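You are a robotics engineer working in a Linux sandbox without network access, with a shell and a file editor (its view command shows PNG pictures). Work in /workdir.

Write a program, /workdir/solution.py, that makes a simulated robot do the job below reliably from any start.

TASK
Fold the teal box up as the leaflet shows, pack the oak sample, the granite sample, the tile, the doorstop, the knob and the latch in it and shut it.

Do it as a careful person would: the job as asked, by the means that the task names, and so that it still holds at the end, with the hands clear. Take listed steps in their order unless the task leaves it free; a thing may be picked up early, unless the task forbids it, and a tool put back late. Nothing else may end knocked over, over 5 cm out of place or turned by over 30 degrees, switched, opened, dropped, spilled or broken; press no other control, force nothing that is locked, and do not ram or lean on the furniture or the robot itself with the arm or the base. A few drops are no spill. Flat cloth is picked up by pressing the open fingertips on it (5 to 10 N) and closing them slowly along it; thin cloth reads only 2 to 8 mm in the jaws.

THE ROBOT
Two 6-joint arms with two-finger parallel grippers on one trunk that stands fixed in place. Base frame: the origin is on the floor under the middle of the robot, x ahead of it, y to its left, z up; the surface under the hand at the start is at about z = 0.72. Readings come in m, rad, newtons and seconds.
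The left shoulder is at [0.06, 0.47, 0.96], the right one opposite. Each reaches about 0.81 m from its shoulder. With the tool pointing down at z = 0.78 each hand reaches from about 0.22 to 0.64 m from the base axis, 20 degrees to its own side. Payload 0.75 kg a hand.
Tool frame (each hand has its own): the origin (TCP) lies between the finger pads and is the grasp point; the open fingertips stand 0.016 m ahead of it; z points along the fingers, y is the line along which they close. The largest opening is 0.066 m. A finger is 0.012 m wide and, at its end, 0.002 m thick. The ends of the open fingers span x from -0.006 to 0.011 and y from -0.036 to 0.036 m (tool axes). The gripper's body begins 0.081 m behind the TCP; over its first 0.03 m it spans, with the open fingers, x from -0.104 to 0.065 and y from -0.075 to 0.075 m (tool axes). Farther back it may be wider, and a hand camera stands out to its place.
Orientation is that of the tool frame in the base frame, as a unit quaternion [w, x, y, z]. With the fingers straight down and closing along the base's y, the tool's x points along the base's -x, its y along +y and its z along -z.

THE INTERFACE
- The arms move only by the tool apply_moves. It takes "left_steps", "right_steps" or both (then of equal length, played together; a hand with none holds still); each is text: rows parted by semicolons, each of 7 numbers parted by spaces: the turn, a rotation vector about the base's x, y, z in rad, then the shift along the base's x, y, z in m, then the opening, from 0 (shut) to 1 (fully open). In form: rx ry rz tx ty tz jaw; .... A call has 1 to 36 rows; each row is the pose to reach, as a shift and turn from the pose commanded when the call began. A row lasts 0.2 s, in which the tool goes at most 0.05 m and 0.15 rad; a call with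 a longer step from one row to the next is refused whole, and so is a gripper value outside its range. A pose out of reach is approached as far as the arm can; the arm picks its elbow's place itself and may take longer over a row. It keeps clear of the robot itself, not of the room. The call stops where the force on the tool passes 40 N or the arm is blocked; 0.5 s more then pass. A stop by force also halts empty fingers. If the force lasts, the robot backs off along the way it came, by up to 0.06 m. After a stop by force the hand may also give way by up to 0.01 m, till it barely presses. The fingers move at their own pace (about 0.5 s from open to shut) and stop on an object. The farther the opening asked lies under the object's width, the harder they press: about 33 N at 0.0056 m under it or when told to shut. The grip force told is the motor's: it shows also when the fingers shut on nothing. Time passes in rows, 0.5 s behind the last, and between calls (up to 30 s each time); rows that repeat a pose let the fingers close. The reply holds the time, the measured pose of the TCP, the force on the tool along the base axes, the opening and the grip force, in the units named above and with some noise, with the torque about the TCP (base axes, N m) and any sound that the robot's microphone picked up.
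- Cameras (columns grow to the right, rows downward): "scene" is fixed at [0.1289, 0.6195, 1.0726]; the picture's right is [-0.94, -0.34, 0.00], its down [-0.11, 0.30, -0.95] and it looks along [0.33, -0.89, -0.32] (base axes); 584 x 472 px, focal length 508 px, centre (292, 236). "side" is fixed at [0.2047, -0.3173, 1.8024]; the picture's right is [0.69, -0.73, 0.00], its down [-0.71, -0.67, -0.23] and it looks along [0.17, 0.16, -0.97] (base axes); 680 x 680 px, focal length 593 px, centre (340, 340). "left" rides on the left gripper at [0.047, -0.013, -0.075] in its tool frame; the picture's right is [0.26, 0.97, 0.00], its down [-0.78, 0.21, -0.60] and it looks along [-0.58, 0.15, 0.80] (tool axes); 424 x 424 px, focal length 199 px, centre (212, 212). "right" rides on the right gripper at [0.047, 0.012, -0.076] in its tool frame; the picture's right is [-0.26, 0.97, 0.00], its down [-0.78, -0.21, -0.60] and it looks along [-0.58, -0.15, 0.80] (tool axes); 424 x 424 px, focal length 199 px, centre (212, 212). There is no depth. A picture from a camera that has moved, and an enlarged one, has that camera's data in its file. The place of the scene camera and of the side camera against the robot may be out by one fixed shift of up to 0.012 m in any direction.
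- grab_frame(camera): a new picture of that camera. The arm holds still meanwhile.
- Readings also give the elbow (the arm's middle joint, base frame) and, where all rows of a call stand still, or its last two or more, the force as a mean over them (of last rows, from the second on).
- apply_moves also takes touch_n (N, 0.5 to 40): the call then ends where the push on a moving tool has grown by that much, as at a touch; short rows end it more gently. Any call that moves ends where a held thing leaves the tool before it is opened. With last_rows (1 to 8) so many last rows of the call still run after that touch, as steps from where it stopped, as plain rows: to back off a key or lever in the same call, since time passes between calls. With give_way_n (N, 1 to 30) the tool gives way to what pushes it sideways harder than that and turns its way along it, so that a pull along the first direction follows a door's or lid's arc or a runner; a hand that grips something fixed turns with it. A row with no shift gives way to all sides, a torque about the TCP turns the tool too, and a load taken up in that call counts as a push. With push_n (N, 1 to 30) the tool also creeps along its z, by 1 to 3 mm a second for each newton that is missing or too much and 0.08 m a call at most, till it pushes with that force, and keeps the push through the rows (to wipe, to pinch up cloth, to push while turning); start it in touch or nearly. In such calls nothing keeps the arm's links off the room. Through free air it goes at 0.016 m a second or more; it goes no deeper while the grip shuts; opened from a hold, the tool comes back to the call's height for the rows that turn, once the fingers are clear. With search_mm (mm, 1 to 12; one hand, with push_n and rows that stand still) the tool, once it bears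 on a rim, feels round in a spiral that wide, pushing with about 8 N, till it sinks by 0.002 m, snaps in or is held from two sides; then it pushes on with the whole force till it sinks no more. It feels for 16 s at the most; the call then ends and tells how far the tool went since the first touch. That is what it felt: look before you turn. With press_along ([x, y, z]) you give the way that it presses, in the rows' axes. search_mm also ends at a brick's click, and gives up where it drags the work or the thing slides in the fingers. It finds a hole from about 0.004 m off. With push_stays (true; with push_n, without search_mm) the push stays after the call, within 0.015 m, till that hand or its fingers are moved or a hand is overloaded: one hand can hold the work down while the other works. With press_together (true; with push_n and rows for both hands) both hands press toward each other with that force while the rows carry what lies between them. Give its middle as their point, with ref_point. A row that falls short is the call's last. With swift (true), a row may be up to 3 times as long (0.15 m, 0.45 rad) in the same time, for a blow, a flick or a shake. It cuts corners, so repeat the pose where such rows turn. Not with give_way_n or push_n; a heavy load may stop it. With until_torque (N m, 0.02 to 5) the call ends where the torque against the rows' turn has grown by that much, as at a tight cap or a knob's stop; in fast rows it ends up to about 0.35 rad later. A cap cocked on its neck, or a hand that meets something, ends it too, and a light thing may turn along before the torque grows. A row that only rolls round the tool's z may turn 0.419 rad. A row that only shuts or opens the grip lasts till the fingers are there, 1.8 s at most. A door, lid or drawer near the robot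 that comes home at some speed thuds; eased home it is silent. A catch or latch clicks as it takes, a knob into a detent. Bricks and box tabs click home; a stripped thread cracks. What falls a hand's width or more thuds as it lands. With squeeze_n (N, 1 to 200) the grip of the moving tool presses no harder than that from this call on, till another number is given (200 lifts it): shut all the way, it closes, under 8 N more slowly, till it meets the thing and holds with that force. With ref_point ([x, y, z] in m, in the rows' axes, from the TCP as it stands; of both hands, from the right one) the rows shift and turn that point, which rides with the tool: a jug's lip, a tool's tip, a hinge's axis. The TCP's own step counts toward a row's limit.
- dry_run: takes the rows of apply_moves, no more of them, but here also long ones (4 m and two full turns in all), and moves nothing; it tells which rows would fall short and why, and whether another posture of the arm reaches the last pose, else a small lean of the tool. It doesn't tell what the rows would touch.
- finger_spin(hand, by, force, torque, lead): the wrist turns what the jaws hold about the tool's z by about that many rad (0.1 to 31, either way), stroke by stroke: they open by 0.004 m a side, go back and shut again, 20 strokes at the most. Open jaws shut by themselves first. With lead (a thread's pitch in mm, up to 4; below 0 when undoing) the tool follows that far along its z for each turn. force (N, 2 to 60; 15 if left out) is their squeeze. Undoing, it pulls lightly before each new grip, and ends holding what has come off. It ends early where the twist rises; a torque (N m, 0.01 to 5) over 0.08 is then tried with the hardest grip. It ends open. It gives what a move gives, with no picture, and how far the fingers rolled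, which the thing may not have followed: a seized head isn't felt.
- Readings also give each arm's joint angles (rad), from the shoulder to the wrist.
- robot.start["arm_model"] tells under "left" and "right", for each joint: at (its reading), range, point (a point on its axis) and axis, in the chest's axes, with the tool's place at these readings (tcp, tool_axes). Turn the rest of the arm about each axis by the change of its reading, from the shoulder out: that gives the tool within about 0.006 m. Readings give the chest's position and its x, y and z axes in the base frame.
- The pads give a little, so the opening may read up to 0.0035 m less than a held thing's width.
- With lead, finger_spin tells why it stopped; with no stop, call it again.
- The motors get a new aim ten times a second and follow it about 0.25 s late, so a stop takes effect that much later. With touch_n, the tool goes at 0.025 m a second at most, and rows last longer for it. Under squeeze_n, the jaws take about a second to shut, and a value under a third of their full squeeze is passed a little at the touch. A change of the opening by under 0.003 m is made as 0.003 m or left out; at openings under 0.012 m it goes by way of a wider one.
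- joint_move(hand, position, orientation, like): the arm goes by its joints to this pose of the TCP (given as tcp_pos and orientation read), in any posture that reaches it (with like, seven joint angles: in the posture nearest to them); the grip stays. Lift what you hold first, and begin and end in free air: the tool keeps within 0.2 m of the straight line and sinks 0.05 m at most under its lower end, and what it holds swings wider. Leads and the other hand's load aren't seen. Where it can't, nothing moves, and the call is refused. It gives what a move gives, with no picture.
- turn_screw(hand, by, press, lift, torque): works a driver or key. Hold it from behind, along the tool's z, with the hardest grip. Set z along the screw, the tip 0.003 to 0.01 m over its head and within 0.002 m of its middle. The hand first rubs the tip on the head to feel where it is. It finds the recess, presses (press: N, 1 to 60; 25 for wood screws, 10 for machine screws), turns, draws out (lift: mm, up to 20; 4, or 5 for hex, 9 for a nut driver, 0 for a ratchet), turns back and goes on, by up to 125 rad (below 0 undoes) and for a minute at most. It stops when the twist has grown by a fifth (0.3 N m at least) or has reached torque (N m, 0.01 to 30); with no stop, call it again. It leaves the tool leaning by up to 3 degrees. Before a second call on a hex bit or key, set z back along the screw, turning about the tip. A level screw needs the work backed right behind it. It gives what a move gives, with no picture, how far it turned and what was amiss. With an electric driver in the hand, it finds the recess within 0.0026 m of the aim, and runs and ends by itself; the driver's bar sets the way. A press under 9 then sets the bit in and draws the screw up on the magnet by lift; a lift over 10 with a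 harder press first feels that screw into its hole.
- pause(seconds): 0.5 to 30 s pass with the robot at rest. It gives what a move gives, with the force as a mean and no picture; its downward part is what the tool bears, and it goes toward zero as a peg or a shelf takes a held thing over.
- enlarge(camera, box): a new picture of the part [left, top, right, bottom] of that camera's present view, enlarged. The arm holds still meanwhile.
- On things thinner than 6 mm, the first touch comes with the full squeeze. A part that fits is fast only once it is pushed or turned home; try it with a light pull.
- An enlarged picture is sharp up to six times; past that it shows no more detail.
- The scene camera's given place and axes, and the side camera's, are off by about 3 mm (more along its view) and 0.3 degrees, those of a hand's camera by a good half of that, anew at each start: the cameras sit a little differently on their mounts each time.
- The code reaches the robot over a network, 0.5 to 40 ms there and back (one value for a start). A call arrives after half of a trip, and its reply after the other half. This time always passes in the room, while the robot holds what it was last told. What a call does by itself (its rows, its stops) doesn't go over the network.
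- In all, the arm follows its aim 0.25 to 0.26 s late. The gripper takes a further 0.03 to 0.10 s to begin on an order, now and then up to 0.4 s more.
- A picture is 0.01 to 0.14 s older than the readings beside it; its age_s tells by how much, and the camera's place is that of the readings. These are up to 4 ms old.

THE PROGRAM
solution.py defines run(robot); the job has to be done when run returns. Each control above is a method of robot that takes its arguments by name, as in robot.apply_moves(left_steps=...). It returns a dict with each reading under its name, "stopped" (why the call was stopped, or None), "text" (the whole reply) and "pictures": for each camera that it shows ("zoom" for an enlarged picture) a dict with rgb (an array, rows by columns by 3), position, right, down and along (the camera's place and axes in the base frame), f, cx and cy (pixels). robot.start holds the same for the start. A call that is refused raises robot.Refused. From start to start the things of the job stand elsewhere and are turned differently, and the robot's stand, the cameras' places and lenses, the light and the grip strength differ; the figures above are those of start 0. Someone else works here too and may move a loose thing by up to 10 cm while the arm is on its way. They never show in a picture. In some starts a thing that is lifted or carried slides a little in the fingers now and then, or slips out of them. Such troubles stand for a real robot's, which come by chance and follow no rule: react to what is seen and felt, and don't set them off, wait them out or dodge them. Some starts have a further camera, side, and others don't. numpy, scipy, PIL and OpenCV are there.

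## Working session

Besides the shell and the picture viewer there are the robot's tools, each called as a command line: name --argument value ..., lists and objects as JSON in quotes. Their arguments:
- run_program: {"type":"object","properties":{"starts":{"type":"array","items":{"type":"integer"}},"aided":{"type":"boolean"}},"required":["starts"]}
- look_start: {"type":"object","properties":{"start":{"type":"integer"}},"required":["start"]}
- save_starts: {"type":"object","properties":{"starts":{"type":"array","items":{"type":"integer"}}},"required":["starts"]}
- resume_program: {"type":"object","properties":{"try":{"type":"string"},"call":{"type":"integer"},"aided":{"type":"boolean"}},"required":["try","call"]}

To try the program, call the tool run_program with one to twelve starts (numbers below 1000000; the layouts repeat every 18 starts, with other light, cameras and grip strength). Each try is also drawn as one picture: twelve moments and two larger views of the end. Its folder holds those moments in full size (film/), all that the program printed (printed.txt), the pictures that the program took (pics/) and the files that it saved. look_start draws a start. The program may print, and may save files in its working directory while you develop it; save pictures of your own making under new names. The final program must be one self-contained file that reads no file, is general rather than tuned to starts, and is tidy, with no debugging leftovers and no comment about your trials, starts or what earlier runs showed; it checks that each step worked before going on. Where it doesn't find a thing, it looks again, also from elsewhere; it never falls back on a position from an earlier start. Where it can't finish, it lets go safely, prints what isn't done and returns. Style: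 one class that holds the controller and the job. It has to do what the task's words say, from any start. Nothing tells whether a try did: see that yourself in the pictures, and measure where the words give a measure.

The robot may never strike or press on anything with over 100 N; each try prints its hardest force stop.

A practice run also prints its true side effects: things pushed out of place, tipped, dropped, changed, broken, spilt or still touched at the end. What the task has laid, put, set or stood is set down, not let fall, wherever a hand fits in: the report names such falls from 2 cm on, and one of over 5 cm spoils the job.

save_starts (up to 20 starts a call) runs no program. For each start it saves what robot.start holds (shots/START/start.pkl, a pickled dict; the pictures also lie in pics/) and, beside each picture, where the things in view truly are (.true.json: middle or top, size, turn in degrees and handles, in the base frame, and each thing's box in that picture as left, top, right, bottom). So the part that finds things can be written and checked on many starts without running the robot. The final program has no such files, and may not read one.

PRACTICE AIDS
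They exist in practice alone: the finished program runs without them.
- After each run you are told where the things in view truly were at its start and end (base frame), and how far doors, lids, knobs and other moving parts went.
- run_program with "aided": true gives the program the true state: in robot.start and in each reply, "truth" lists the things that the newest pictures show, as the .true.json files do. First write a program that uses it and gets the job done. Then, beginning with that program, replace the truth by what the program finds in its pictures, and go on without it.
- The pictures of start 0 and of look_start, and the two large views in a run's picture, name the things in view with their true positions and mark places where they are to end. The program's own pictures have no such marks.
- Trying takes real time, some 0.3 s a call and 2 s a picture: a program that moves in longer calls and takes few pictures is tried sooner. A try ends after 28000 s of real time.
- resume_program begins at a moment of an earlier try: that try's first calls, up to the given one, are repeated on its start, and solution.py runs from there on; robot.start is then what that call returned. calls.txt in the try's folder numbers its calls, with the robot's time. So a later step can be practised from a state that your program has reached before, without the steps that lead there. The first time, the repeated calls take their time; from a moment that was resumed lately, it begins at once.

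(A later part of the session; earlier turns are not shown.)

run_program --starts '[104,105,106]'

```text
start 104: the program ran to its end; ended at 1357 s after 704 calls; force stops 0; side effects: none; picture: runs/084_start104/film.png
truly, at the start (base frame, m): teal box middle [0.434, -0.181, 0.721], turned 165.0 degrees; oak sample middle [0.413, 0.267, 0.729], turned -163.0 degrees; teal box inside top [0.433, -0.183, 0.723], turned 165.0 degrees; granite sample middle [0.392, 0.109, 0.729], turned -40.0 degrees; tile middle [0.658, 0.203, 0.729], turned -133.0 degrees; doorstop middle [0.255, 0.069, 0.731], turned -8.0 degrees; knob middle [0.419, 0.196, 0.731], turned -73.0 degrees; latch middle [0.272, 0.233, 0.73], turned 16.0 degrees; teal box right side middle [0.316, -0.15, 0.721], turned to 0.0 degrees (shut 90.0, open 0.0); teal box front wall middle [0.466, -0.059, 0.721], turned to -0.0 degrees (shut 90.0, open 0.0); teal box right front ear middle [0.349, -0.027, 0.721], turned to -0.0 degrees (shut 90.0, open 0.0); teal box wall top middle [0.473, -0.032, 0.721], turned to -0.0 degrees (shut 90.0, open 0.0); teal box inner wall middle [0.48, -0.006, 0.721], turned to 0.0 degrees (shut 90.0, open 0.0); teal box back wall middle [0.401, -0.303, 0.721], turned to -0.0 degrees (shut 90.0, open 0.0); teal box right back ear middle [0.285, -0.272, 0.721], turned to 0.0 degrees (shut 90.0, open 0.0); teal box left side middle [0.551, -0.212, 0.721], turned to 0.0 degrees (shut 90.0, open 0.0)
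truly, at the end (base frame, m): teal box middle [0.342, -0.099, 0.721], turned -173.0 degrees; oak sample middle [0.386, -0.05, 0.732], turned 98.0 degrees; teal box inside top [0.342, -0.1, 0.723], turned -173.0 degrees; granite sample middle [0.286, -0.068, 0.732], turned 98.0 degrees; tile middle [0.299, -0.163, 0.732], turned 98.0 degrees; doorstop middle [0.399, -0.154, 0.734], turned 88.0 degrees; knob middle [0.39, -0.102, 0.734], turned 56.0 degrees; latch middle [0.341, -0.108, 0.733], turned 99.0 degrees; teal box right back ear middle [0.286, -0.205, 0.746], turned to 90.7 degrees (shut 90.0, open 0.0); teal box back wall middle [0.355, -0.2, 0.746], turned to 87.5 degrees (shut 90.0, open 0.0); teal box left back ear middle [0.423, -0.187, 0.746], turned to 90.7 degrees (shut 90.0, open 0.0); teal box lid middle [0.343, -0.106, 0.771], turned to 92.1 degrees (shut 90.0, open 0.0); teal box right lid wing middle [0.251, -0.114, 0.752], turned to 89.2 degrees (shut 90.0, open 0.0); teal box right side middle [0.246, -0.111, 0.746], turned to 89.5 degrees (shut 90.0, open 0.0)
truly, parts that move: teal box right side turns from 90 (shut) to 0 (open) degrees: 0 at the start, -0.2 to 138 on the way, 89.5 at the end; teal box front wall turns from 90 (shut) to 0 (open) degrees: -0 at the start, -1.1 to 90.9 on the way, 89.5 at the end; teal box right front ear turns from 90 (shut) to 0 (open) degrees: -0 at the start, -5.2 to 157.9 on the way, 89.6 at the end; teal box wall top turns from 90 (shut) to 0 (open) degrees: -0 at the start, -0.6 to 102.7 on the way, 81.2 at the end; teal box inner wall turns from 90 (shut) to 0 (open) degrees: 0 at the start, -0.4 to 110.4 on the way, 97.8 at the end; teal box back wall turns from 90 (shut) to 0 (open) degrees: -0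 at the start, -1 to 87.5 on the way, 87.5 at the end; teal box right back ear turns from 90 (shut) to 0 (open) degrees: 0 at the start, -5.5 to 157.8 on the way, 90.7 at the end; teal box left side turns from 90 (shut) to 0 (open) degrees: 0 at the start, -0.5 to 139.8 on the way, 88.6 at the end
44 tip ear did not work: stopped in row 3 (right hand): the held thing left the tool; the commanded pose is now the measured one
99 tip ear did not work: stopped in row 3 (right hand): the held thing left the tool; the commanded pose is now the measured one
659 The box is folded, packed and shut.
659 END calls 704 t 1357 cpu 78 {} front 0 back 0 lid 0 tuck 0 w+ 0 w- 0

start 105: the program ran to its end; ended at 1443 s after 729 calls; force stops 0; side effects: none; picture: runs/084_start105/film.png
truly, at the start (base frame, m): teal box middle [0.31, -0.242, 0.721], turned 179.0 degrees; oak sample middle [0.21, 0.167, 0.729], turned 132.0 degrees; teal box inside top [0.31, -0.243, 0.723], turned 179.0 degrees; granite sample middle [0.458, 0.076, 0.729], turned -84.0 degrees; tile middle [0.44, -0.022, 0.729], turned -170.0 degrees; doorstop middle [0.232, 0.008, 0.731], turned -86.0 degrees; knob middle [0.569, 0.003, 0.731], turned -165.0 degrees; latch middle [0.503, -0.203, 0.73], turned 68.0 degrees; teal box front wall middle [0.312, -0.116, 0.721], turned to -0.0 degrees (shut 90.0, open 0.0); teal box wall top middle [0.313, -0.088, 0.721], turned to -0.0 degrees (shut 90.0, open 0.0); teal box inner wall middle [0.314, -0.06, 0.721], turned to 0.0 degrees (shut 90.0, open 0.0); teal box left front ear middle [0.434, -0.117, 0.721], turned to -0.0 degrees (shut 90.0, open 0.0); teal box right front ear middle [0.192, -0.112, 0.721], turned to -0.0 degrees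 (shut 90.0, open 0.0); teal box left side middle [0.431, -0.244, 0.721], turned to 0.0 degrees (shut 90.0, open 0.0); teal box right side middle [0.189, -0.239, 0.721], turned to 0.0 degrees (shut 90.0, open 0.0); teal box back wall middle [0.307, -0.368, 0.721], turned to -0.0 degrees (shut 90.0, open 0.0)
truly, at the end (base frame, m): teal box middle [0.346, -0.107, 0.721], turned -171.0 degrees; oak sample middle [0.306, -0.171, 0.732], turned -81.0 degrees; teal box inside top [0.346, -0.109, 0.723], turned -171.0 degrees; granite sample middle [0.287, -0.075, 0.732], turned -80.0 degrees; tile middle [0.386, -0.058, 0.732], turned 100.0 degrees; doorstop middle [0.408, -0.163, 0.734], turned 43.0 degrees; knob middle [0.399, -0.107, 0.734], turned 175.0 degrees; latch middle [0.347, -0.115, 0.733], turned 100.0 degrees; teal box right back ear middle [0.293, -0.215, 0.746], turned to 90.8 degrees (shut 90.0, open 0.0); teal box back wall middle [0.362, -0.207, 0.746], turned to 89.4 degrees (shut 90.0, open 0.0); teal box left back ear middle [0.43, -0.192, 0.746], turned to 91.0 degrees (shut 90.0, open 0.0); teal box lid middle [0.347, -0.112, 0.768], turned to 92.0 degrees (shut 90.0, open 0.0); teal box right lid wing middle [0.255, -0.124, 0.749], turned to 89.3 degrees (shut 90.0, open 0.0); teal box right side middle [0.25, -0.122, 0.746], turned to 89.4 degrees (shut 90.0, open 0.0)
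truly, parts that move: teal box front wall turns from 90 (shut) to 0 (open) degrees: -0 at the start, -1.9 to 90.5 on the way, 89.5 at the end; teal box wall top turns from 90 (shut) to 0 (open) degrees: -0 at the start, -0.1 to 99.3 on the way, 80.4 at the end; teal box inner wall turns from 90 (shut) to 0 (open) degrees: 0 at the start, -1.5 to 108.8 on the way, 98.6 at the end; teal box left front ear turns from 90 (shut) to 0 (open) degrees: -0 at the start, -8.2 to 158.4 on the way, 89.6 at the end; teal box right front ear turns from 90 (shut) to 0 (open) degrees: -0 at the start, -7.1 to 156.5 on the way, 89.6 at the end; teal box left side turns from 90 (shut) to 0 (open) degrees: 0 at the start, -0.1 to 139.3 on the way, 88.6 at the end; teal box right side turns from 90 (shut) to 0 (open) degrees: 0 at the start, -0.1 to 139 on the way, 89.4 at the end; teal box back wall turns from 90 (shut) to 0 (open) degrees: -0 at the start, -1.3 to 89.4 on the way, 89.4 at the end
685 The box is folded, packed and shut.
685 END calls 729 t 1443 cpu 92 {} front 0 back 0 lid 0 tuck 0 w+ 0 w- 0

start 106: the program ran to its end; ended at 1444 s after 736 calls; force stops 0; side effects: none; picture: runs/084_start106/film.png
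truly, at the start (base frame, m): teal box middle [0.396, -0.306, 0.721], turned -173.0 degrees; oak sample middle [0.448, 0.24, 0.729], turned -105.0 degrees; teal box inside top [0.396, -0.308, 0.723], turned -173.0 degrees; granite sample middle [0.538, 0.023, 0.729], turned 152.0 degrees; tile middle [0.602, 0.108, 0.729], turned 159.0 degrees; doorstop middle [0.269, 0.156, 0.731], turned -161.0 degrees; knob middle [0.438, 0.008, 0.731], turned 64.0 degrees; latch middle [0.454, 0.1, 0.73], turned -173.0 degrees; teal box front wall middle [0.382, -0.181, 0.721], turned to -0.0 degrees (shut 90.0, open 0.0); teal box wall top middle [0.378, -0.153, 0.721], turned to -0.0 degrees (shut 90.0, open 0.0); teal box inner wall middle [0.375, -0.126, 0.721], turned to 0.0 degrees (shut 90.0, open 0.0); teal box right front ear middle [0.261, -0.193, 0.721], turned to -0.0 degrees (shut 90.0, open 0.0); teal box left front ear middle [0.502, -0.166, 0.721], turned to -0.0 degrees (shut 90.0, open 0.0); teal box right side middle [0.276, -0.32, 0.721], turned to 0.0 degrees (shut 90.0, open 0.0); teal box left side middle [0.516, -0.292, 0.721], turned to 0.0 degrees (shut 90.0, open 0.0); teal box back wall middle [0.41, -0.432, 0.721], turned to -0.0 degrees (shut 90.0, open 0.0)
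truly, at the end (base frame, m): teal box middle [0.344, -0.097, 0.721], turned -172.0 degrees; oak sample middle [0.388, -0.046, 0.732], turned 97.0 degrees; teal box inside top [0.344, -0.099, 0.723], turned -172.0 degrees; granite sample middle [0.303, -0.149, 0.732], turned 96.0 degrees; tile middle [0.29, -0.064, 0.732], turned 95.0 degrees; doorstop middle [0.404, -0.15, 0.734], turned -33.0 degrees; knob middle [0.396, -0.107, 0.734], turned -127.0 degrees; latch middle [0.346, -0.105, 0.733], turned 98.0 degrees; teal box right back ear middle [0.289, -0.204, 0.746], turned to 90.0 degrees (shut 90.0, open 0.0); teal box back wall middle [0.358, -0.199, 0.746], turned to 87.5 degrees (shut 90.0, open 0.0); teal box left back ear middle [0.426, -0.185, 0.746], turned to 90.0 degrees (shut 90.0, open 0.0); teal box lid middle [0.345, -0.104, 0.771], turned to 92.3 degrees (shut 90.0, open 0.0); teal box right lid wing middle [0.253, -0.113, 0.752], turned to 89.5 degrees (shut 90.0, open 0.0); teal box right side middle [0.248, -0.11, 0.746], turned to 89.5 degrees (shut 90.0, open 0.0)
truly, parts that move: teal box front wall turns from 90 (shut) to 0 (open) degrees: -0 at the start, -1.7 to 90.6 on the way, 89.5 at the end; teal box wall top turns from 90 (shut) to 0 (open) degrees: -0 at the start, -0.2 to 103.1 on the way, 80.6 at the end; teal box inner wall turns from 90 (shut) to 0 (open) degrees: 0 at the start, 0 to 108.9 on the way, 98.4 at the end; teal box right front ear turns from 90 (shut) to 0 (open) degrees: -0 at the start, -6.5 to 157.9 on the way, 89.6 at the end; teal box left front ear turns from 90 (shut) to 0 (open) degrees: -0 at the start, -9.9 to 157 on the way, 89.6 at the end; teal box right side turns from 90 (shut) to 0 (open) degrees: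 0 at the start, -0.2 to 138.6 on the way, 89.5 at the end; teal box left side turns from 90 (shut) to 0 (open) degrees: 0 at the start, -0.1 to 139.9 on the way, 88.6 at the end; teal box back wall turns from 90 (shut) to 0 (open) degrees: -0 at the start, -1.1 to 90.5 on the way, 87.5 at the end
99 tip ear did not work: the ear slid out from between the fingers
113 tip ear did not work: the ear slid out from between the fingers
129 tip ear did not work: the ear slid out from between the fingers
450 pack did not work: the left hand holds 0.0 mm
691 The box is folded, packed and shut.
691 END calls 736 t 1444 cpu 82 {} front 0 back 0 lid 0 tuck 0 w+ 0 w- 0
```

```bash
cd /workdir/dev && cat j.py
```

```text
    # ------------------------------------------------------------ folding
    def take_hold(self, path, opening, hand='right'):
        """Come to the first frame of a path, look, and go on to the second; `path` gives the frames afresh."""
        self.approach(hand, path(), opening)
        self.glance(hand)
        self.move(hand, path()[:2], step=15, settle=True)
        return path()

    def hold_down(self, hand, path):
        self.approach(hand, path, 0)
        self.move(hand, shift(z=8) @ path[-1], settle=True)
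        self.press(hand, path[-1], 20)

    @staticmethod
    def ear_pinch(ear, angle, width, height=0.0):
        """The inner fingertip stands just behind an ear's hinge, the outer one beyond the ear's end."""
        inward = -5 * np.sign(PANELS[ear].hinge[0, 1] * PANELS[ear].hinge[0, 3])
        return facing(PANELS[ear].hinge @ shift(-3.2, inward, CARD / 2 + height), angle, 0, off=width / 2)

    def pinch_path(self, ear):
        return [self.ear_pinch(ear, 87.6, 63, 45)] + [self.ear_pinch(ear, angle, 60) for angle in sweep(88, 138)]

    def handiest_ear(self, ears):
        def room(ear):
            corners = apply(self.box, np.insert(PANELS[ear].outline, 2, 0, 1))
            return min(self.room('right', self.box @ self.pinch_path(ear)), within(self.table, corners).min() + 10, 30) \
                - 4 * self.tries['tip ear', (ear,), 0]
        return max(ears, key=room)

    def tip_ear(self, ear):
        """Tip a flat ear up by its end edge, so that it can be taken hold of."""
        arm = self.arms['right']
        self.make_room([('right', self.pinch_path(ear))], (ear,))
        self.approach('right', self.pinch_path(ear), OPEN)
        self.glance('right')
        level = (87.4, 88.8, 86.0, 87.4)[self.attempt % 4]  # the arm's true tilt is not known that well
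        self.move('right', self.ear_pinch(ear, level, 64, 5), settle=True)
        self.move('right', self.ear_pinch(ear, level, 64), push=8)
        try:
            if self.jaws('right', 0, squeeze=7) > 52:
                self.move('right', self.ear_pinch(ear, 93, arm.width), twist=0.5, push=16)
            for angle, push in ((102, None), (120, None), (138, None), (138, 2)):
                if arm.width > 45:
                    self.move('right', self.ear_pinch(ear, angle, arm.width), twist=2.4, push=push)
            if arm.width <= 45:
                raise Slip('the ear slid out from between the fingers')
        except Slip:  # a slanting finger that opens on the card would pierce it
            self.move('right', shift(z=16) @ self.aim('right') @ arm.roll, step=6, push=0, frame=BASE)
            raise
        self.jaws('right', arm.width + 3.5)
        self.move('right', self.ear_pinch(ear, 138, OPEN, 2), push=0)
        self.jaws('right', OPEN)
        self.move('right', [self.ear_pinch(ear, 110, OPEN, height) for height in (4, 45)])

    def ear_edges(self, ear, angle, height=0.0, outward=0.0):
        """The fingers lie against the long edges of a tipped ear, whose side wall stands at `angle`.

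        They reach only a little below the ear, or a tip would wedge in the slit beside it."""
        hinge = PANELS[PANELS[ear].parent].hinge
        along = 126 * np.sign(hinge[1, 1] * PANELS[ear].hinge[1, 3])
        height += np.clip(28 * np.tan(np.radians(self.bends[ear])) - 4.8, 4.5, 7.5) + min(angle / 12, 2.5)
        return facing(hinge @ turn('y', -angle) @ shift(25.4 + outward, along, height), 90, 0)

    @staticmethod
    def wall_path(side, first=65, top=140):
        hinge = PANELS[side].hinge
        return [facing(hinge, first, 74, off=22)] + [facing(hinge, angle, 26) for angle in sweep(first, top)]

    def raise_side(self, ear):
        """Hold a tipped ear by its edges, take the blank to where there is room, and turn the side wall up a little."""
        side, lifting = PANELS[ear].parent, [self.ear_edges(ear, angle) for angle in sweep(0, 56)]
        plan = self.plan_slide([('right', lifting), ('right', self.wall_path(side))], (), {ear: lifting[0]})
        onward = [*plan.path, *plan.path[-1] @ inverse(lifting[0]) @ lifting] if plan.route is not None else lifting
        self.take_hold(lambda: [self.ear_edges(ear, 0, 45), lifting[0], *onward], 60)
        self.grip('right', 36, 48, squeeze=25)
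        if plan.route is not None:
            self.slide(plan)
        self.move('right', lifting)
        self.wait(5)
        self.move('right', [self.ear_edges(ear, angle) for angle in sweep(46, 28)])
        self.jaws('right', 49)
        self.arms['right'].jaw = 58
        self.move('right', [self.ear_edges(ear, 28, 10, 3), self.ear_edges(ear, 28, 60, 3)], step=12)

    def take_flap(self, name, angle, length, radius, path, along=0.0):
        """Shut the jaws on a flap's faces, `radius` from its hinge; the hand may point more steeply than the flap lies."""
        hinge, slant = PANELS[name].hinge, np.radians(angle - self.bends[name])
        out = (radius - 3 * np.sin(slant)) * np.cos(slant)
        outer, inner = length * np.sin(slant) + CARD / 2, out * np.tan(slant) - CARD / 2
        off = (outer + inner) / 2
        self.take_hold(lambda: [facing(hinge, angle, reach, along, off) for reach in (length + 25, out)] + list(path),
                       max(outer - inner + 10, 26))
        self.grip('right', 1.5, 26)
        self.move('right', facing(hinge, angle, radius, along), step=6)
        if self.arms['right'].width < 1.2:
            raise Slip('the %s has slid out of the fingers' % name)

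    def stand_side(self, side):
        """Bend a side wall far past upright and hold it there, so that it springs back to about upright."""
        hinge, first = PANELS[side].hinge, max(65, self.bends[side])
        top = 140 if max(self.bends[ear] for ear in EARS if PANELS[ear].parent == side) < 50 else 92  # ears meet the floor
        path = self.wall_path(side, first, top)
        self.make_room([('right', path)])
        self.take_flap(side, first, 49, 26, path[1:])
        self.move('right', path[1:])
        self.wait(20)
        self.move('right', [facing(hinge, angle, 26) for angle in sweep(top, 82)])
        self.jaws('right', 22)
        self.move('right', facing(hinge, 82, 74))

    def ear_grip(self, ear, angle, out=42.0, depth=14.0):
        """The hand comes down along the hinge of an upright ear and has it between the fingers."""
        hinge = crease(ear, self.bends)
        up = np.sign(hinge[2, 1])
        return hinge @ turn('y', -angle) @ shift(out, up * (21.7 - depth), 0) @ turn('x', 90 * up)

    def ear_path(self, ear):
        rest = self.bends[ear]
        return [self.ear_grip(ear, rest, depth=-35)] + [self.ear_grip(ear, angle) for angle in sweep(rest, 158)]

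    def turn_ears(self, *ears):
        """Turn the ears of one side wall in, while the left hand holds the front flap down."""
        tips = shift(-55 if ears[0][-1] == '+' else 55, 183, CARD) @ turn('x', -35) @ DOWN @ turn('z', 90)
        hold = [shift(z=40) @ tips, tips]
        self.make_room([('left', hold)] + [('right', self.ear_path(ear)) for ear in ears], ('front', 'inner'))
        self.hold_down('left', hold)
        for ear in ears:
            side = PANELS[ear].parent
            path = self.take_hold(lambda: self.ear_path(ear), 24)
            self.grip('right', 1.5, 9)
            self.move('right', path[2:], twist=8)
            self.wait(15)
            self.bends[side] = 88.0  # the ear draws its wall upright, from where that springs back a little
            self.move('right', [self.ear_grip(ear, angle) for angle in sweep(158, 90)], twist=8)
            self.jaws('right', 16)
            self.move('right', self.ear_grip(ear, 90, depth=-30))
            self.bends.update({ear: 89.0, side: 82.0})
        self.move('left', hold[0], push=0)

    @staticmethod
    def tipping(wall, grip, top):
        """A path that comes to a grip on the tray and tips the tray over a wall's hinge."""
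        hinge = PANELS[wall].hinge
        return [grip @ shift(z=-55)] + [hinge @ turn('y', angle) @ inverse(hinge) @ grip for angle in sweep(0, top)]

    def tip_tray(self, path, newtons, seconds, opening):
        """The table bends the flat wall that the tray is tipped over, which then stands off it."""
        self.move('right', path[2:], push=newtons)
        self.wait(seconds)
        self.move('right', path[:0:-1], push=0)
        self.jaws('right', opening)
        self.move('right', path[0])

    def start_front(self):
        def path():
            return self.tipping('front', self.ear_grip('front ear-', self.bends['front ear-'], 32, 28), 50)
        self.make_room([('right', path())], ('front',))
        frames = self.take_hold(path, 22)
        self.grip('right', 1.5, 9)
        self.tip_tray(frames, 10, 10, 16)

    def raise_front(self):
        """Take the whole front flap deep between the fingers and bring the front wall upright."""
        hinge = PANELS['front'].hinge
        path = [facing(hinge, angle, 34) for angle in sweep(45, 90)]
        self.make_room([('right', [facing(hinge, 45, 120, off=24)] + path)])
        straight = np.clip(1 - (self.bends['rim'] + self.bends['inner'] - 5) / (45 - self.bends['front']), 0, 1)
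        self.take_flap('front', 45, 49 + 45 * straight, 33 + 10 * straight, path)  # a bent flap lets the fingers in deeper
        self.jaws('right', 10)
        self.move('right', path[0], step=6)
        self.grip('right', 1.2, 6)
        self.move('right', path)
        self.wait(15)
        self.move('right', [facing(hinge, angle, 34) for angle in sweep(90, 50)])
        self.jaws('right', 30)
        self.move('right', facing(hinge, 50, 125))

    @staticmethod
    def rim_grip(front, rim, out=1.3):
        """The fingertips lie on the narrow rim, and the fingers keep the inner wall in line with it."""
        return facing(crease('rim', {'front': front}), rim, out)

    def curl_path(self):
        front, rim = self.bends['front'], self.bends['rim']
        return [self.rim_grip(front, rim, 85), self.rim_grip(front - 1, rim)] \
            + [self.rim_grip(front - 6, angle) for angle in sweep(rim, 146 - front)]

    def curl_rim(self):
        """Bend the crease at the front wall's top, while the wall is kept low."""
        self.make_room([('right', self.curl_path())])
        path = self.take_hold(self.curl_path, 26)
        front = self.bends['front']
        self.check_box('right')
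        self.grip('right', 1.5, 9)
        self.move('right', path[2:], push=5)
        self.wait(10)
        self.move('right', [self.rim_grip(front - 3, angle) for angle in sweep(141 - front, 50)], push=0)
        self.jaws('right', 24)
        self.move('right', self.rim_grip(front - 3, 50, 85))

    @staticmethod
    def astride(y, z, lean, width):
        """The fingers stand astride the front wall, the outer one's tip at y and z."""
        return facing(shift(0, y, z) @ turn('z', 90), 90 - lean, 0, off=-width / 2)

    def roll_in(self):
        """The right hand holds the floor down; the left one stands the front wall up and rolls its top over the ears."""
        tips = shift(0, -42, CARD) @ turn('x', 28) @ DOWN
        hold = [shift(z=60) @ tips, tips]
        path = [self.astride(*key[:4]) for key in ROLLING]
        self.make_room([('left', path), ('right', hold)])
        self.hold_down('right', hold)
        self.approach('left', path, 50)
        self.glance('left')
        for frame, (*_, width, push) in zip(path[1:], ROLLING[1:]):
            self.arms['left'].jaw = width
            if not self.rub('left', frame, push) or frame is path[-3]:
                self.press('right', tips, 20 if width > 30 else 11)  # toward the end the wall levers the floor up
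        self.seat_tabs('left')
        self.move('right', hold[0], push=0)

    def seat_tabs(self, hand):
        """Squeeze the front wall's layers together, so that the tabs get over their slots, and stroke them down."""
        for _ in range(3):
            width = self.jaws(hand, 0)
            if width < 9.6:
                break
            self.jaws(hand, width + 5)  # rocking the fingers lifts the tabs, which scrape on the floor
            self.rub(hand, self.astride(103.5, 15, -6, width + 4), 0)
            self.jaws(hand, 0)
            self.rub(hand, self.astride(103, 17, 5, (width + 9) / 2), 0)
        for height in (12, 7):
            self.jaws(hand, 0)
            self.jaws(hand, 0, squeeze=6)
            self.rub(hand, self.astride(103, height, 0, 9), 8)
            if self.clicks >= 2:
                break
        self.rub(hand, self.astride(103, 12, 0, 9), 0)
        self.jaws(hand, 24, squeeze=6)
        self.move(hand, self.astride(110, 90, 0, 24))

    def rub(self, hand, frame, push):
        """Move with the card between the fingers; the robot stops short of the end if the card gives way."""
        try:
            self.move(hand, frame, step=10, twist=4, push=push)
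        except Slip as trouble:
            if 'left the tool' not in str(trouble):
                raise
            arm = self.arms[hand]
            arm.way = vec(0, -1, -1, 0, 0, 0)  # such a stop leaves the arm hanging below its command
            arm.command = self.command(hand, arm.q)
            return False
        return True

    @staticmethod
    def front_grip(height=26.0):
        return facing(shift(0, 98.1, CARD / 2) @ turn('z', 90), 90, height)

    def lock_front(self):
        """Press on the front wall's top, so that its tabs click into their slots; if they don't, seat them anew."""
        press = [self.front_grip(height) @ turn('z', 90) for height in (75, 51)]
        pinch = [self.front_grip(80), self.front_grip(18)]
        hand = max(HANDS, key=lambda hand: self.room_for(self.place[None], [(hand, press), (hand, pinch)])[0])
        self.make_room([(hand, press), (hand, pinch)])
        self.park(HANDS[hand == 'left'])
        self.approach(hand, press, OPEN)
        self.glance(hand)
        self.move(hand, shift(z=8) @ press[1], settle=True)
        self.press(hand, press[1], 25)
        self.move(hand, press[0], push=0)
        if not self.locked:
            self.take_hold(lambda: pinch, 46, hand=hand)
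            self.seat_tabs(hand)

    def start_back(self):
        path = self.tipping('back', self.front_grip(), 75)
        self.make_room([('right', path)], ('back',))
        self.take_hold(lambda: path, 30)
        self.grip('right', 5, 11)
        self.tip_tray(path, 5, 5, 30)
```

```bash
cd /workdir/dev && cat s.py && cat ../runs/084_start106/steps.txt | cut -c1-220 | head -40
```

```text
    # ------------------------------------------------------------ shutting
    def bend_flap(self, path, back):
        """Bend a flap of the lid far over, hold it there, and let it come back along a second path."""
        self.make_room([('right', path())])
        frames = self.take_hold(path, 34)
        self.grip('right', 1.5, 9)
        self.move('right', frames[2:], twist=7)
        self.wait(25)
        self.move('right', back, twist=7)
        self.jaws('right', 26)
        self.move('right', back[-1] @ shift(z=-45))

    @staticmethod
    def wing_grip(wing, back, angle, lid=-2.0):
        """The hand comes along a wing's hinge from the lid's end; toward the end it turns, to keep off the lid."""
        hinge = crease(wing, {'back': back, 'lid': lid})
        way = -np.sign(PANELS[wing].hinge[1, 1])
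        return facing(hinge, angle, 33, way * 57) @ turn('y', -way * (87 - angle / 11))

    def wing_path(self, wing):
        rest = self.bends[wing]
        first = self.wing_grip(wing, self.bends['back'], rest, self.bends['lid'])
        first[:3, :3] = self.wing_grip(wing, 28, rest)[:3, :3]
        return [first @ shift(z=-50), first] + [self.wing_grip(wing, 35, angle) for angle in sweep(rest, 168)]

    def bend_wing(self, wing):
        back = [self.wing_grip(wing, 35, angle) for angle in sweep(150, 95)] + [self.wing_grip(wing, 22, 95)]
        self.make_room([('right', path) for path in (*map(self.wing_path, WINGS), self.tuck_path())])
        self.bend_flap(lambda: self.wing_path(wing), back)

    def tuck_path(self):
        rest = max(self.bends['tuck'], 15)
        first, hinge = facing(crease('tuck', self.bends), rest, 20), crease('tuck', {'back': 24})
        return [first @ shift(z=-50), first] + [facing(hinge, angle, 20) for angle in sweep(rest, 126)]

    def bend_tuck(self):
        self.bend_flap(self.tuck_path, [facing(crease('tuck', {'back': 24}), angle, 20) for angle in sweep(120, 75)])

    @staticmethod
    def on_lid(back, lid, out, angle, off, width=0.0):
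        """The hand points from `angle`, with a fingertip `off` the lid's outer face and `out` from its hinge."""
        tip = crease('lid', {'back': back}) @ turn('y', -lid) @ shift(out, 0, -CARD / 2 - off)
        return facing(shift(0, tip[1, 3], tip[2, 3]) @ turn('z', -90), angle, 0, off=-width / 2)

    def fork_path(self, lid):
        return [self.on_lid(90, max(lid + more, least), out, max(lid + more, least) + lean, off, FORK)
                for more, least, out, lean, off in FORKING]

    def tuck_in(self, path):
        """One finger draws the tuck flap in behind the front wall, while the other presses the lid shut."""
        for part in (path[:1], path[1:-2], path[-2], path[-1]):
            self.move('right', part, step=10, twist=4)
            if (self.hand('right') - self.aim('right'))[2, 3] > 12:
                raise Slip('a flap of the lid has caught on a wall')
        self.move('right', path[-1], push=6)
        self.move('right', shift(y=5) @ path[-1], step=2)
        self.wait(15)
        self.move('right', shift(z=80) @ path[-1], push=0)

    def spread_side(self, side):
        """Lean a side wall outward, to make way for a wing."""
        rooms = {key: self.room('right', self.box @ [handle @ shift(z=-50), handle])
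                 for key, handle in self.handles().items() if key[0] == side}
        if rooms and max(rooms.values()) > 0:
            with self.holding_side(max(rooms, key=rooms.get), ()):
                self.wait(1)

    def swing_lid(self):
        """Push the back wall up and the lid over, so that its wings slide down inside the side walls, and shut it."""
        swing, fork = [self.on_lid(*key, 2) for key in SWINGING], self.fork_path(66)[1:]
        for side in SIDES if self.attempt else ():
            self.spread_side(side)
        self.make_room([('right', swing + fork)])
        self.look_for_things()
        if self.things:
            raise Slip('the lid would not clear the ' + ' and the '.join(self.things))
        self.watch()
        self.approach('right', swing + fork, 0)
        before = self.place_from('left')
        if np.linalg.norm((before - self.place)[:2]) > 14:
            raise Slip('the box is not where it was')
        self.move('right', swing[1:-2], step=15, twist=5)
        self.bends.update(back=90, lid=50)
        pushed = np.linalg.norm((self.place_from('left') - before)[:2])
        if pushed + gap(self.hand('right'), self.aim('right'))[0] > 16:
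            self.move('right', swing[-4:-7:-1], step=15, twist=5)
            self.bends.update(back=35, lid=15)
            raise Slip('a wing has caught on a side wall')
        self.move('right', swing[-2:], step=15, twist=5)
        self.arms['right'].jaw = FORK
        self.move('right', self.on_lid(90, 66, 182, 66, 1, FORK), step=10)
        self.tuck_in(fork)

    def press_lid(self):
        """Shut a lid that stands ajar."""
        self.approach('right', self.fork_path(min(self.bends['lid'], 70)), FORK)
        self.glance('right')
        self.tuck_in(self.fork_path(min(self.bends['lid'], 70))[1:])

    # ------------------------------------------------------------ the job
    def next_step(self):
        """What is to be done next, with what, and the bends that it should leave; none once the box is shut."""
        bends = self.bends
        if bends['back'] > 70 and bends['lid'] > 52:
            shut = bends['back'] + bends['lid'] > 177 and bends['tuck'] > 40
            return None if shut else (self.press_lid, (), SHUT)
        flat = [ear for ear in EARS if bends[PANELS[ear].parent] < 70]
        if flat:
            ear = max(flat, key=lambda name: bends[name] + bends[PANELS[name].parent])
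            side = PANELS[ear].parent
            if bends[side] > RAISED:
                return self.stand_side, (side,), {side: 82, ear: bends[ear]}
            if bends[ear] > TIPPED:
                return self.raise_side, (ear,), {side: 24, ear: bends[ear]}
            ear = self.handiest_ear(flat)
            return self.tip_ear, (ear,), {ear: 23}
        if bends['front'] < 75:
            return self.front_step()
        if not self.locked:
            return self.lock_front, (), LOCKED
        if bends['back'] + 0.8 * bends['lid'] < 7:
            return self.start_back, (), {'back': 15, 'lid': -2}
        if self.things:
            return self.pack, (), None
        for wing in WINGS:
            if bends[wing] < 85 - 2 * self.tries['bend wing', (wing,), len(KINDS)] and bends['tuck'] < 40:
                return self.bend_wing, (wing,), {wing: 85, 'back': 21, 'lid': -3, 'tuck': min(bends['tuck'], 74) - 5}
        if bends['tuck'] < 55:
            return self.bend_tuck, (), {'tuck': 74, 'back': 21, 'lid': -3}
        return self.swing_lid, (), SHUT

    def front_step(self):
        bends = self.bends
        if bends['rim'] + bends['inner'] > 35 and bends['front'] > 20:
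            return self.roll_in, (), LOCKED
        if bends['front'] > 33:
            return self.curl_rim, (), {'front': 43, 'rim': 52}
        if bends['front'] > RAISED:
            return self.raise_front, (), {'front': 47, 'rim': 0, 'front ear+': 88, 'front ear-': 88}
        for mark in '-+':
            ears = tuple(ear for ear in EARS if ear[-1] == mark and bends[ear] < 75)
            if ears:
                return self.turn_ears, ears, {'side' + mark: 82, **dict.fromkeys(ears, 89)}
        return self.start_front, (), {'front': 25, 'front ear-': 88, 'side-': 82}

    def perform(self, action, arguments, bends):
        """Do one step and look at what came of it."""
        try:
            action(*arguments)
            if bends or not self.things:
                self.survey(bends)
            return
        except (Slip, self.robot.Refused) as trouble:
            print('%s did not work: %s' % (action.__name__.replace('_', ' '), trouble))
        for _ in range(3):
            with contextlib.suppress(Slip, self.robot.Refused):
                self.let_go()
                self.survey(bends)
                if self.handling or action == self.pack:
                    self.look_for_things()
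                    self.handling = False
                return
        raise Stuck('the hands do not get to where they can see the box')

    def work(self):
        try:
            self.get_ready()
            while step := self.next_step():
                task = step[0].__name__.replace('_', ' '), step[1], len(self.packed)
                self.attempt = self.tries[task]
                self.tries[task] += 1
                if self.attempt >= MOST_TRIES:
                    raise Stuck('%s keeps failing' % task[0])
                self.perform(*step)
            print('The box is folded, packed and shut.')
        except (Stuck, Slip, self.robot.Refused) as trouble:
            left = [name for name in KINDS if name not in self.packed]
            print('Not done (%s): the box is %s; not packed: %s.' % (
                trouble, 'not shut' if self.locked else 'neither folded up nor shut', ', '.join(left) or 'nothing'))
            self.let_go()
        for hand in HANDS:
            with contextlib.suppress(Slip, self.robot.Refused):
                self.park(hand)
42 ready [394 -306 6] err[0.0 0.0 0.0] leaflet[627 -275]  things knob[0 0] tile[0 0 0] latc[0 0 0] door[0 0] gran[0 0 0] oak [0 0 0]
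42 tip_ear fe+ w57.5 | fe+ 22
64 raise_side fe+ w42.4 >[390 -280 -16] | s+ 29
82 stand_side s+ w14.3 | s+ 81 fe+ -0
tip ear did not work: the ear slid out from between the fingers
99 tip_ear fe- w0.0 | 
tip ear did not work: the ear slid out from between the fingers
113 tip_ear fe- w45.8 | 
tip ear did not work: the ear slid out from between the fingers
129 tip_ear fe- w51.6 | 
145 tip_ear fe- w61.7 | fe- 24
165 raise_side fe- w42.4 >[510 -600 40] | s- 29
183 stand_side s- w13.0 | s- 83 fe- 2
198 turn_ears fe-,be- w1.9 >[410 -280 8] w1.9 w1.9 | fe- 94 be- 90
251 turn_ears fe+,be+ w1.9 w1.9 | fe+ 93 be+ 91
290 start_front  w1.9 | front 27
307 raise_front  w1.9 >[390 -320 8] w4.9 w3.4 | front 41 rim 5
341 curl_rim  w2.2 | front 33 rim 59
357 roll_in  w1.9 >[300 -120 0] w8.4 w8.4 <click, click> | front 90 rim 81 inner 98 s+ 89 s- 89
410 start_back  w8.4 | back 16
426 pack  knob:r[0 0] w29.2 | 
pack did not work: the left hand holds 0.0 mm
450 pack  latc:l[0 0 0] w0.0 things latc[0 0 0] tile[0 0 0] oak [0 0 0] door[0 0] gran[0 0 0] knob[0 -0] | 
480 pack  oak :l[0 0 0] w41.0 | 
503 pack  w2.2 >[340 -20 0] latc:l[0 0 0] w19.2 | 
548 pack  door:l[0 0] w42.7 | 
572 pack  tile:l[0 0 0] w41.3 | 
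596 pack  gran:l[0 0 0] w41.5 | 
624 bend_wing w+ w2.8 >[340 -20 8] w4.6 | back 19 tuck -7 w+ 90
658 bend_wing w- w3.7 | back 13 lid 3 w- 88
675 bend_tuck  w1.9 | tuck 70
691 swing_lid  w2.6 >[340 -100 8] things knob[0 -0] tile[0 0 0] door[0 -0] gran[0 0 0] oak [0 0 0] latc[0 0 0] | back 80 lid 98 tuck 48 w+ 102 w- 83
The box is folded, packed and shut.
END calls 736 t 1444 cpu 82 {} front 0 back 0 lid 0 tuck 0 w+ 0 w- 0
```

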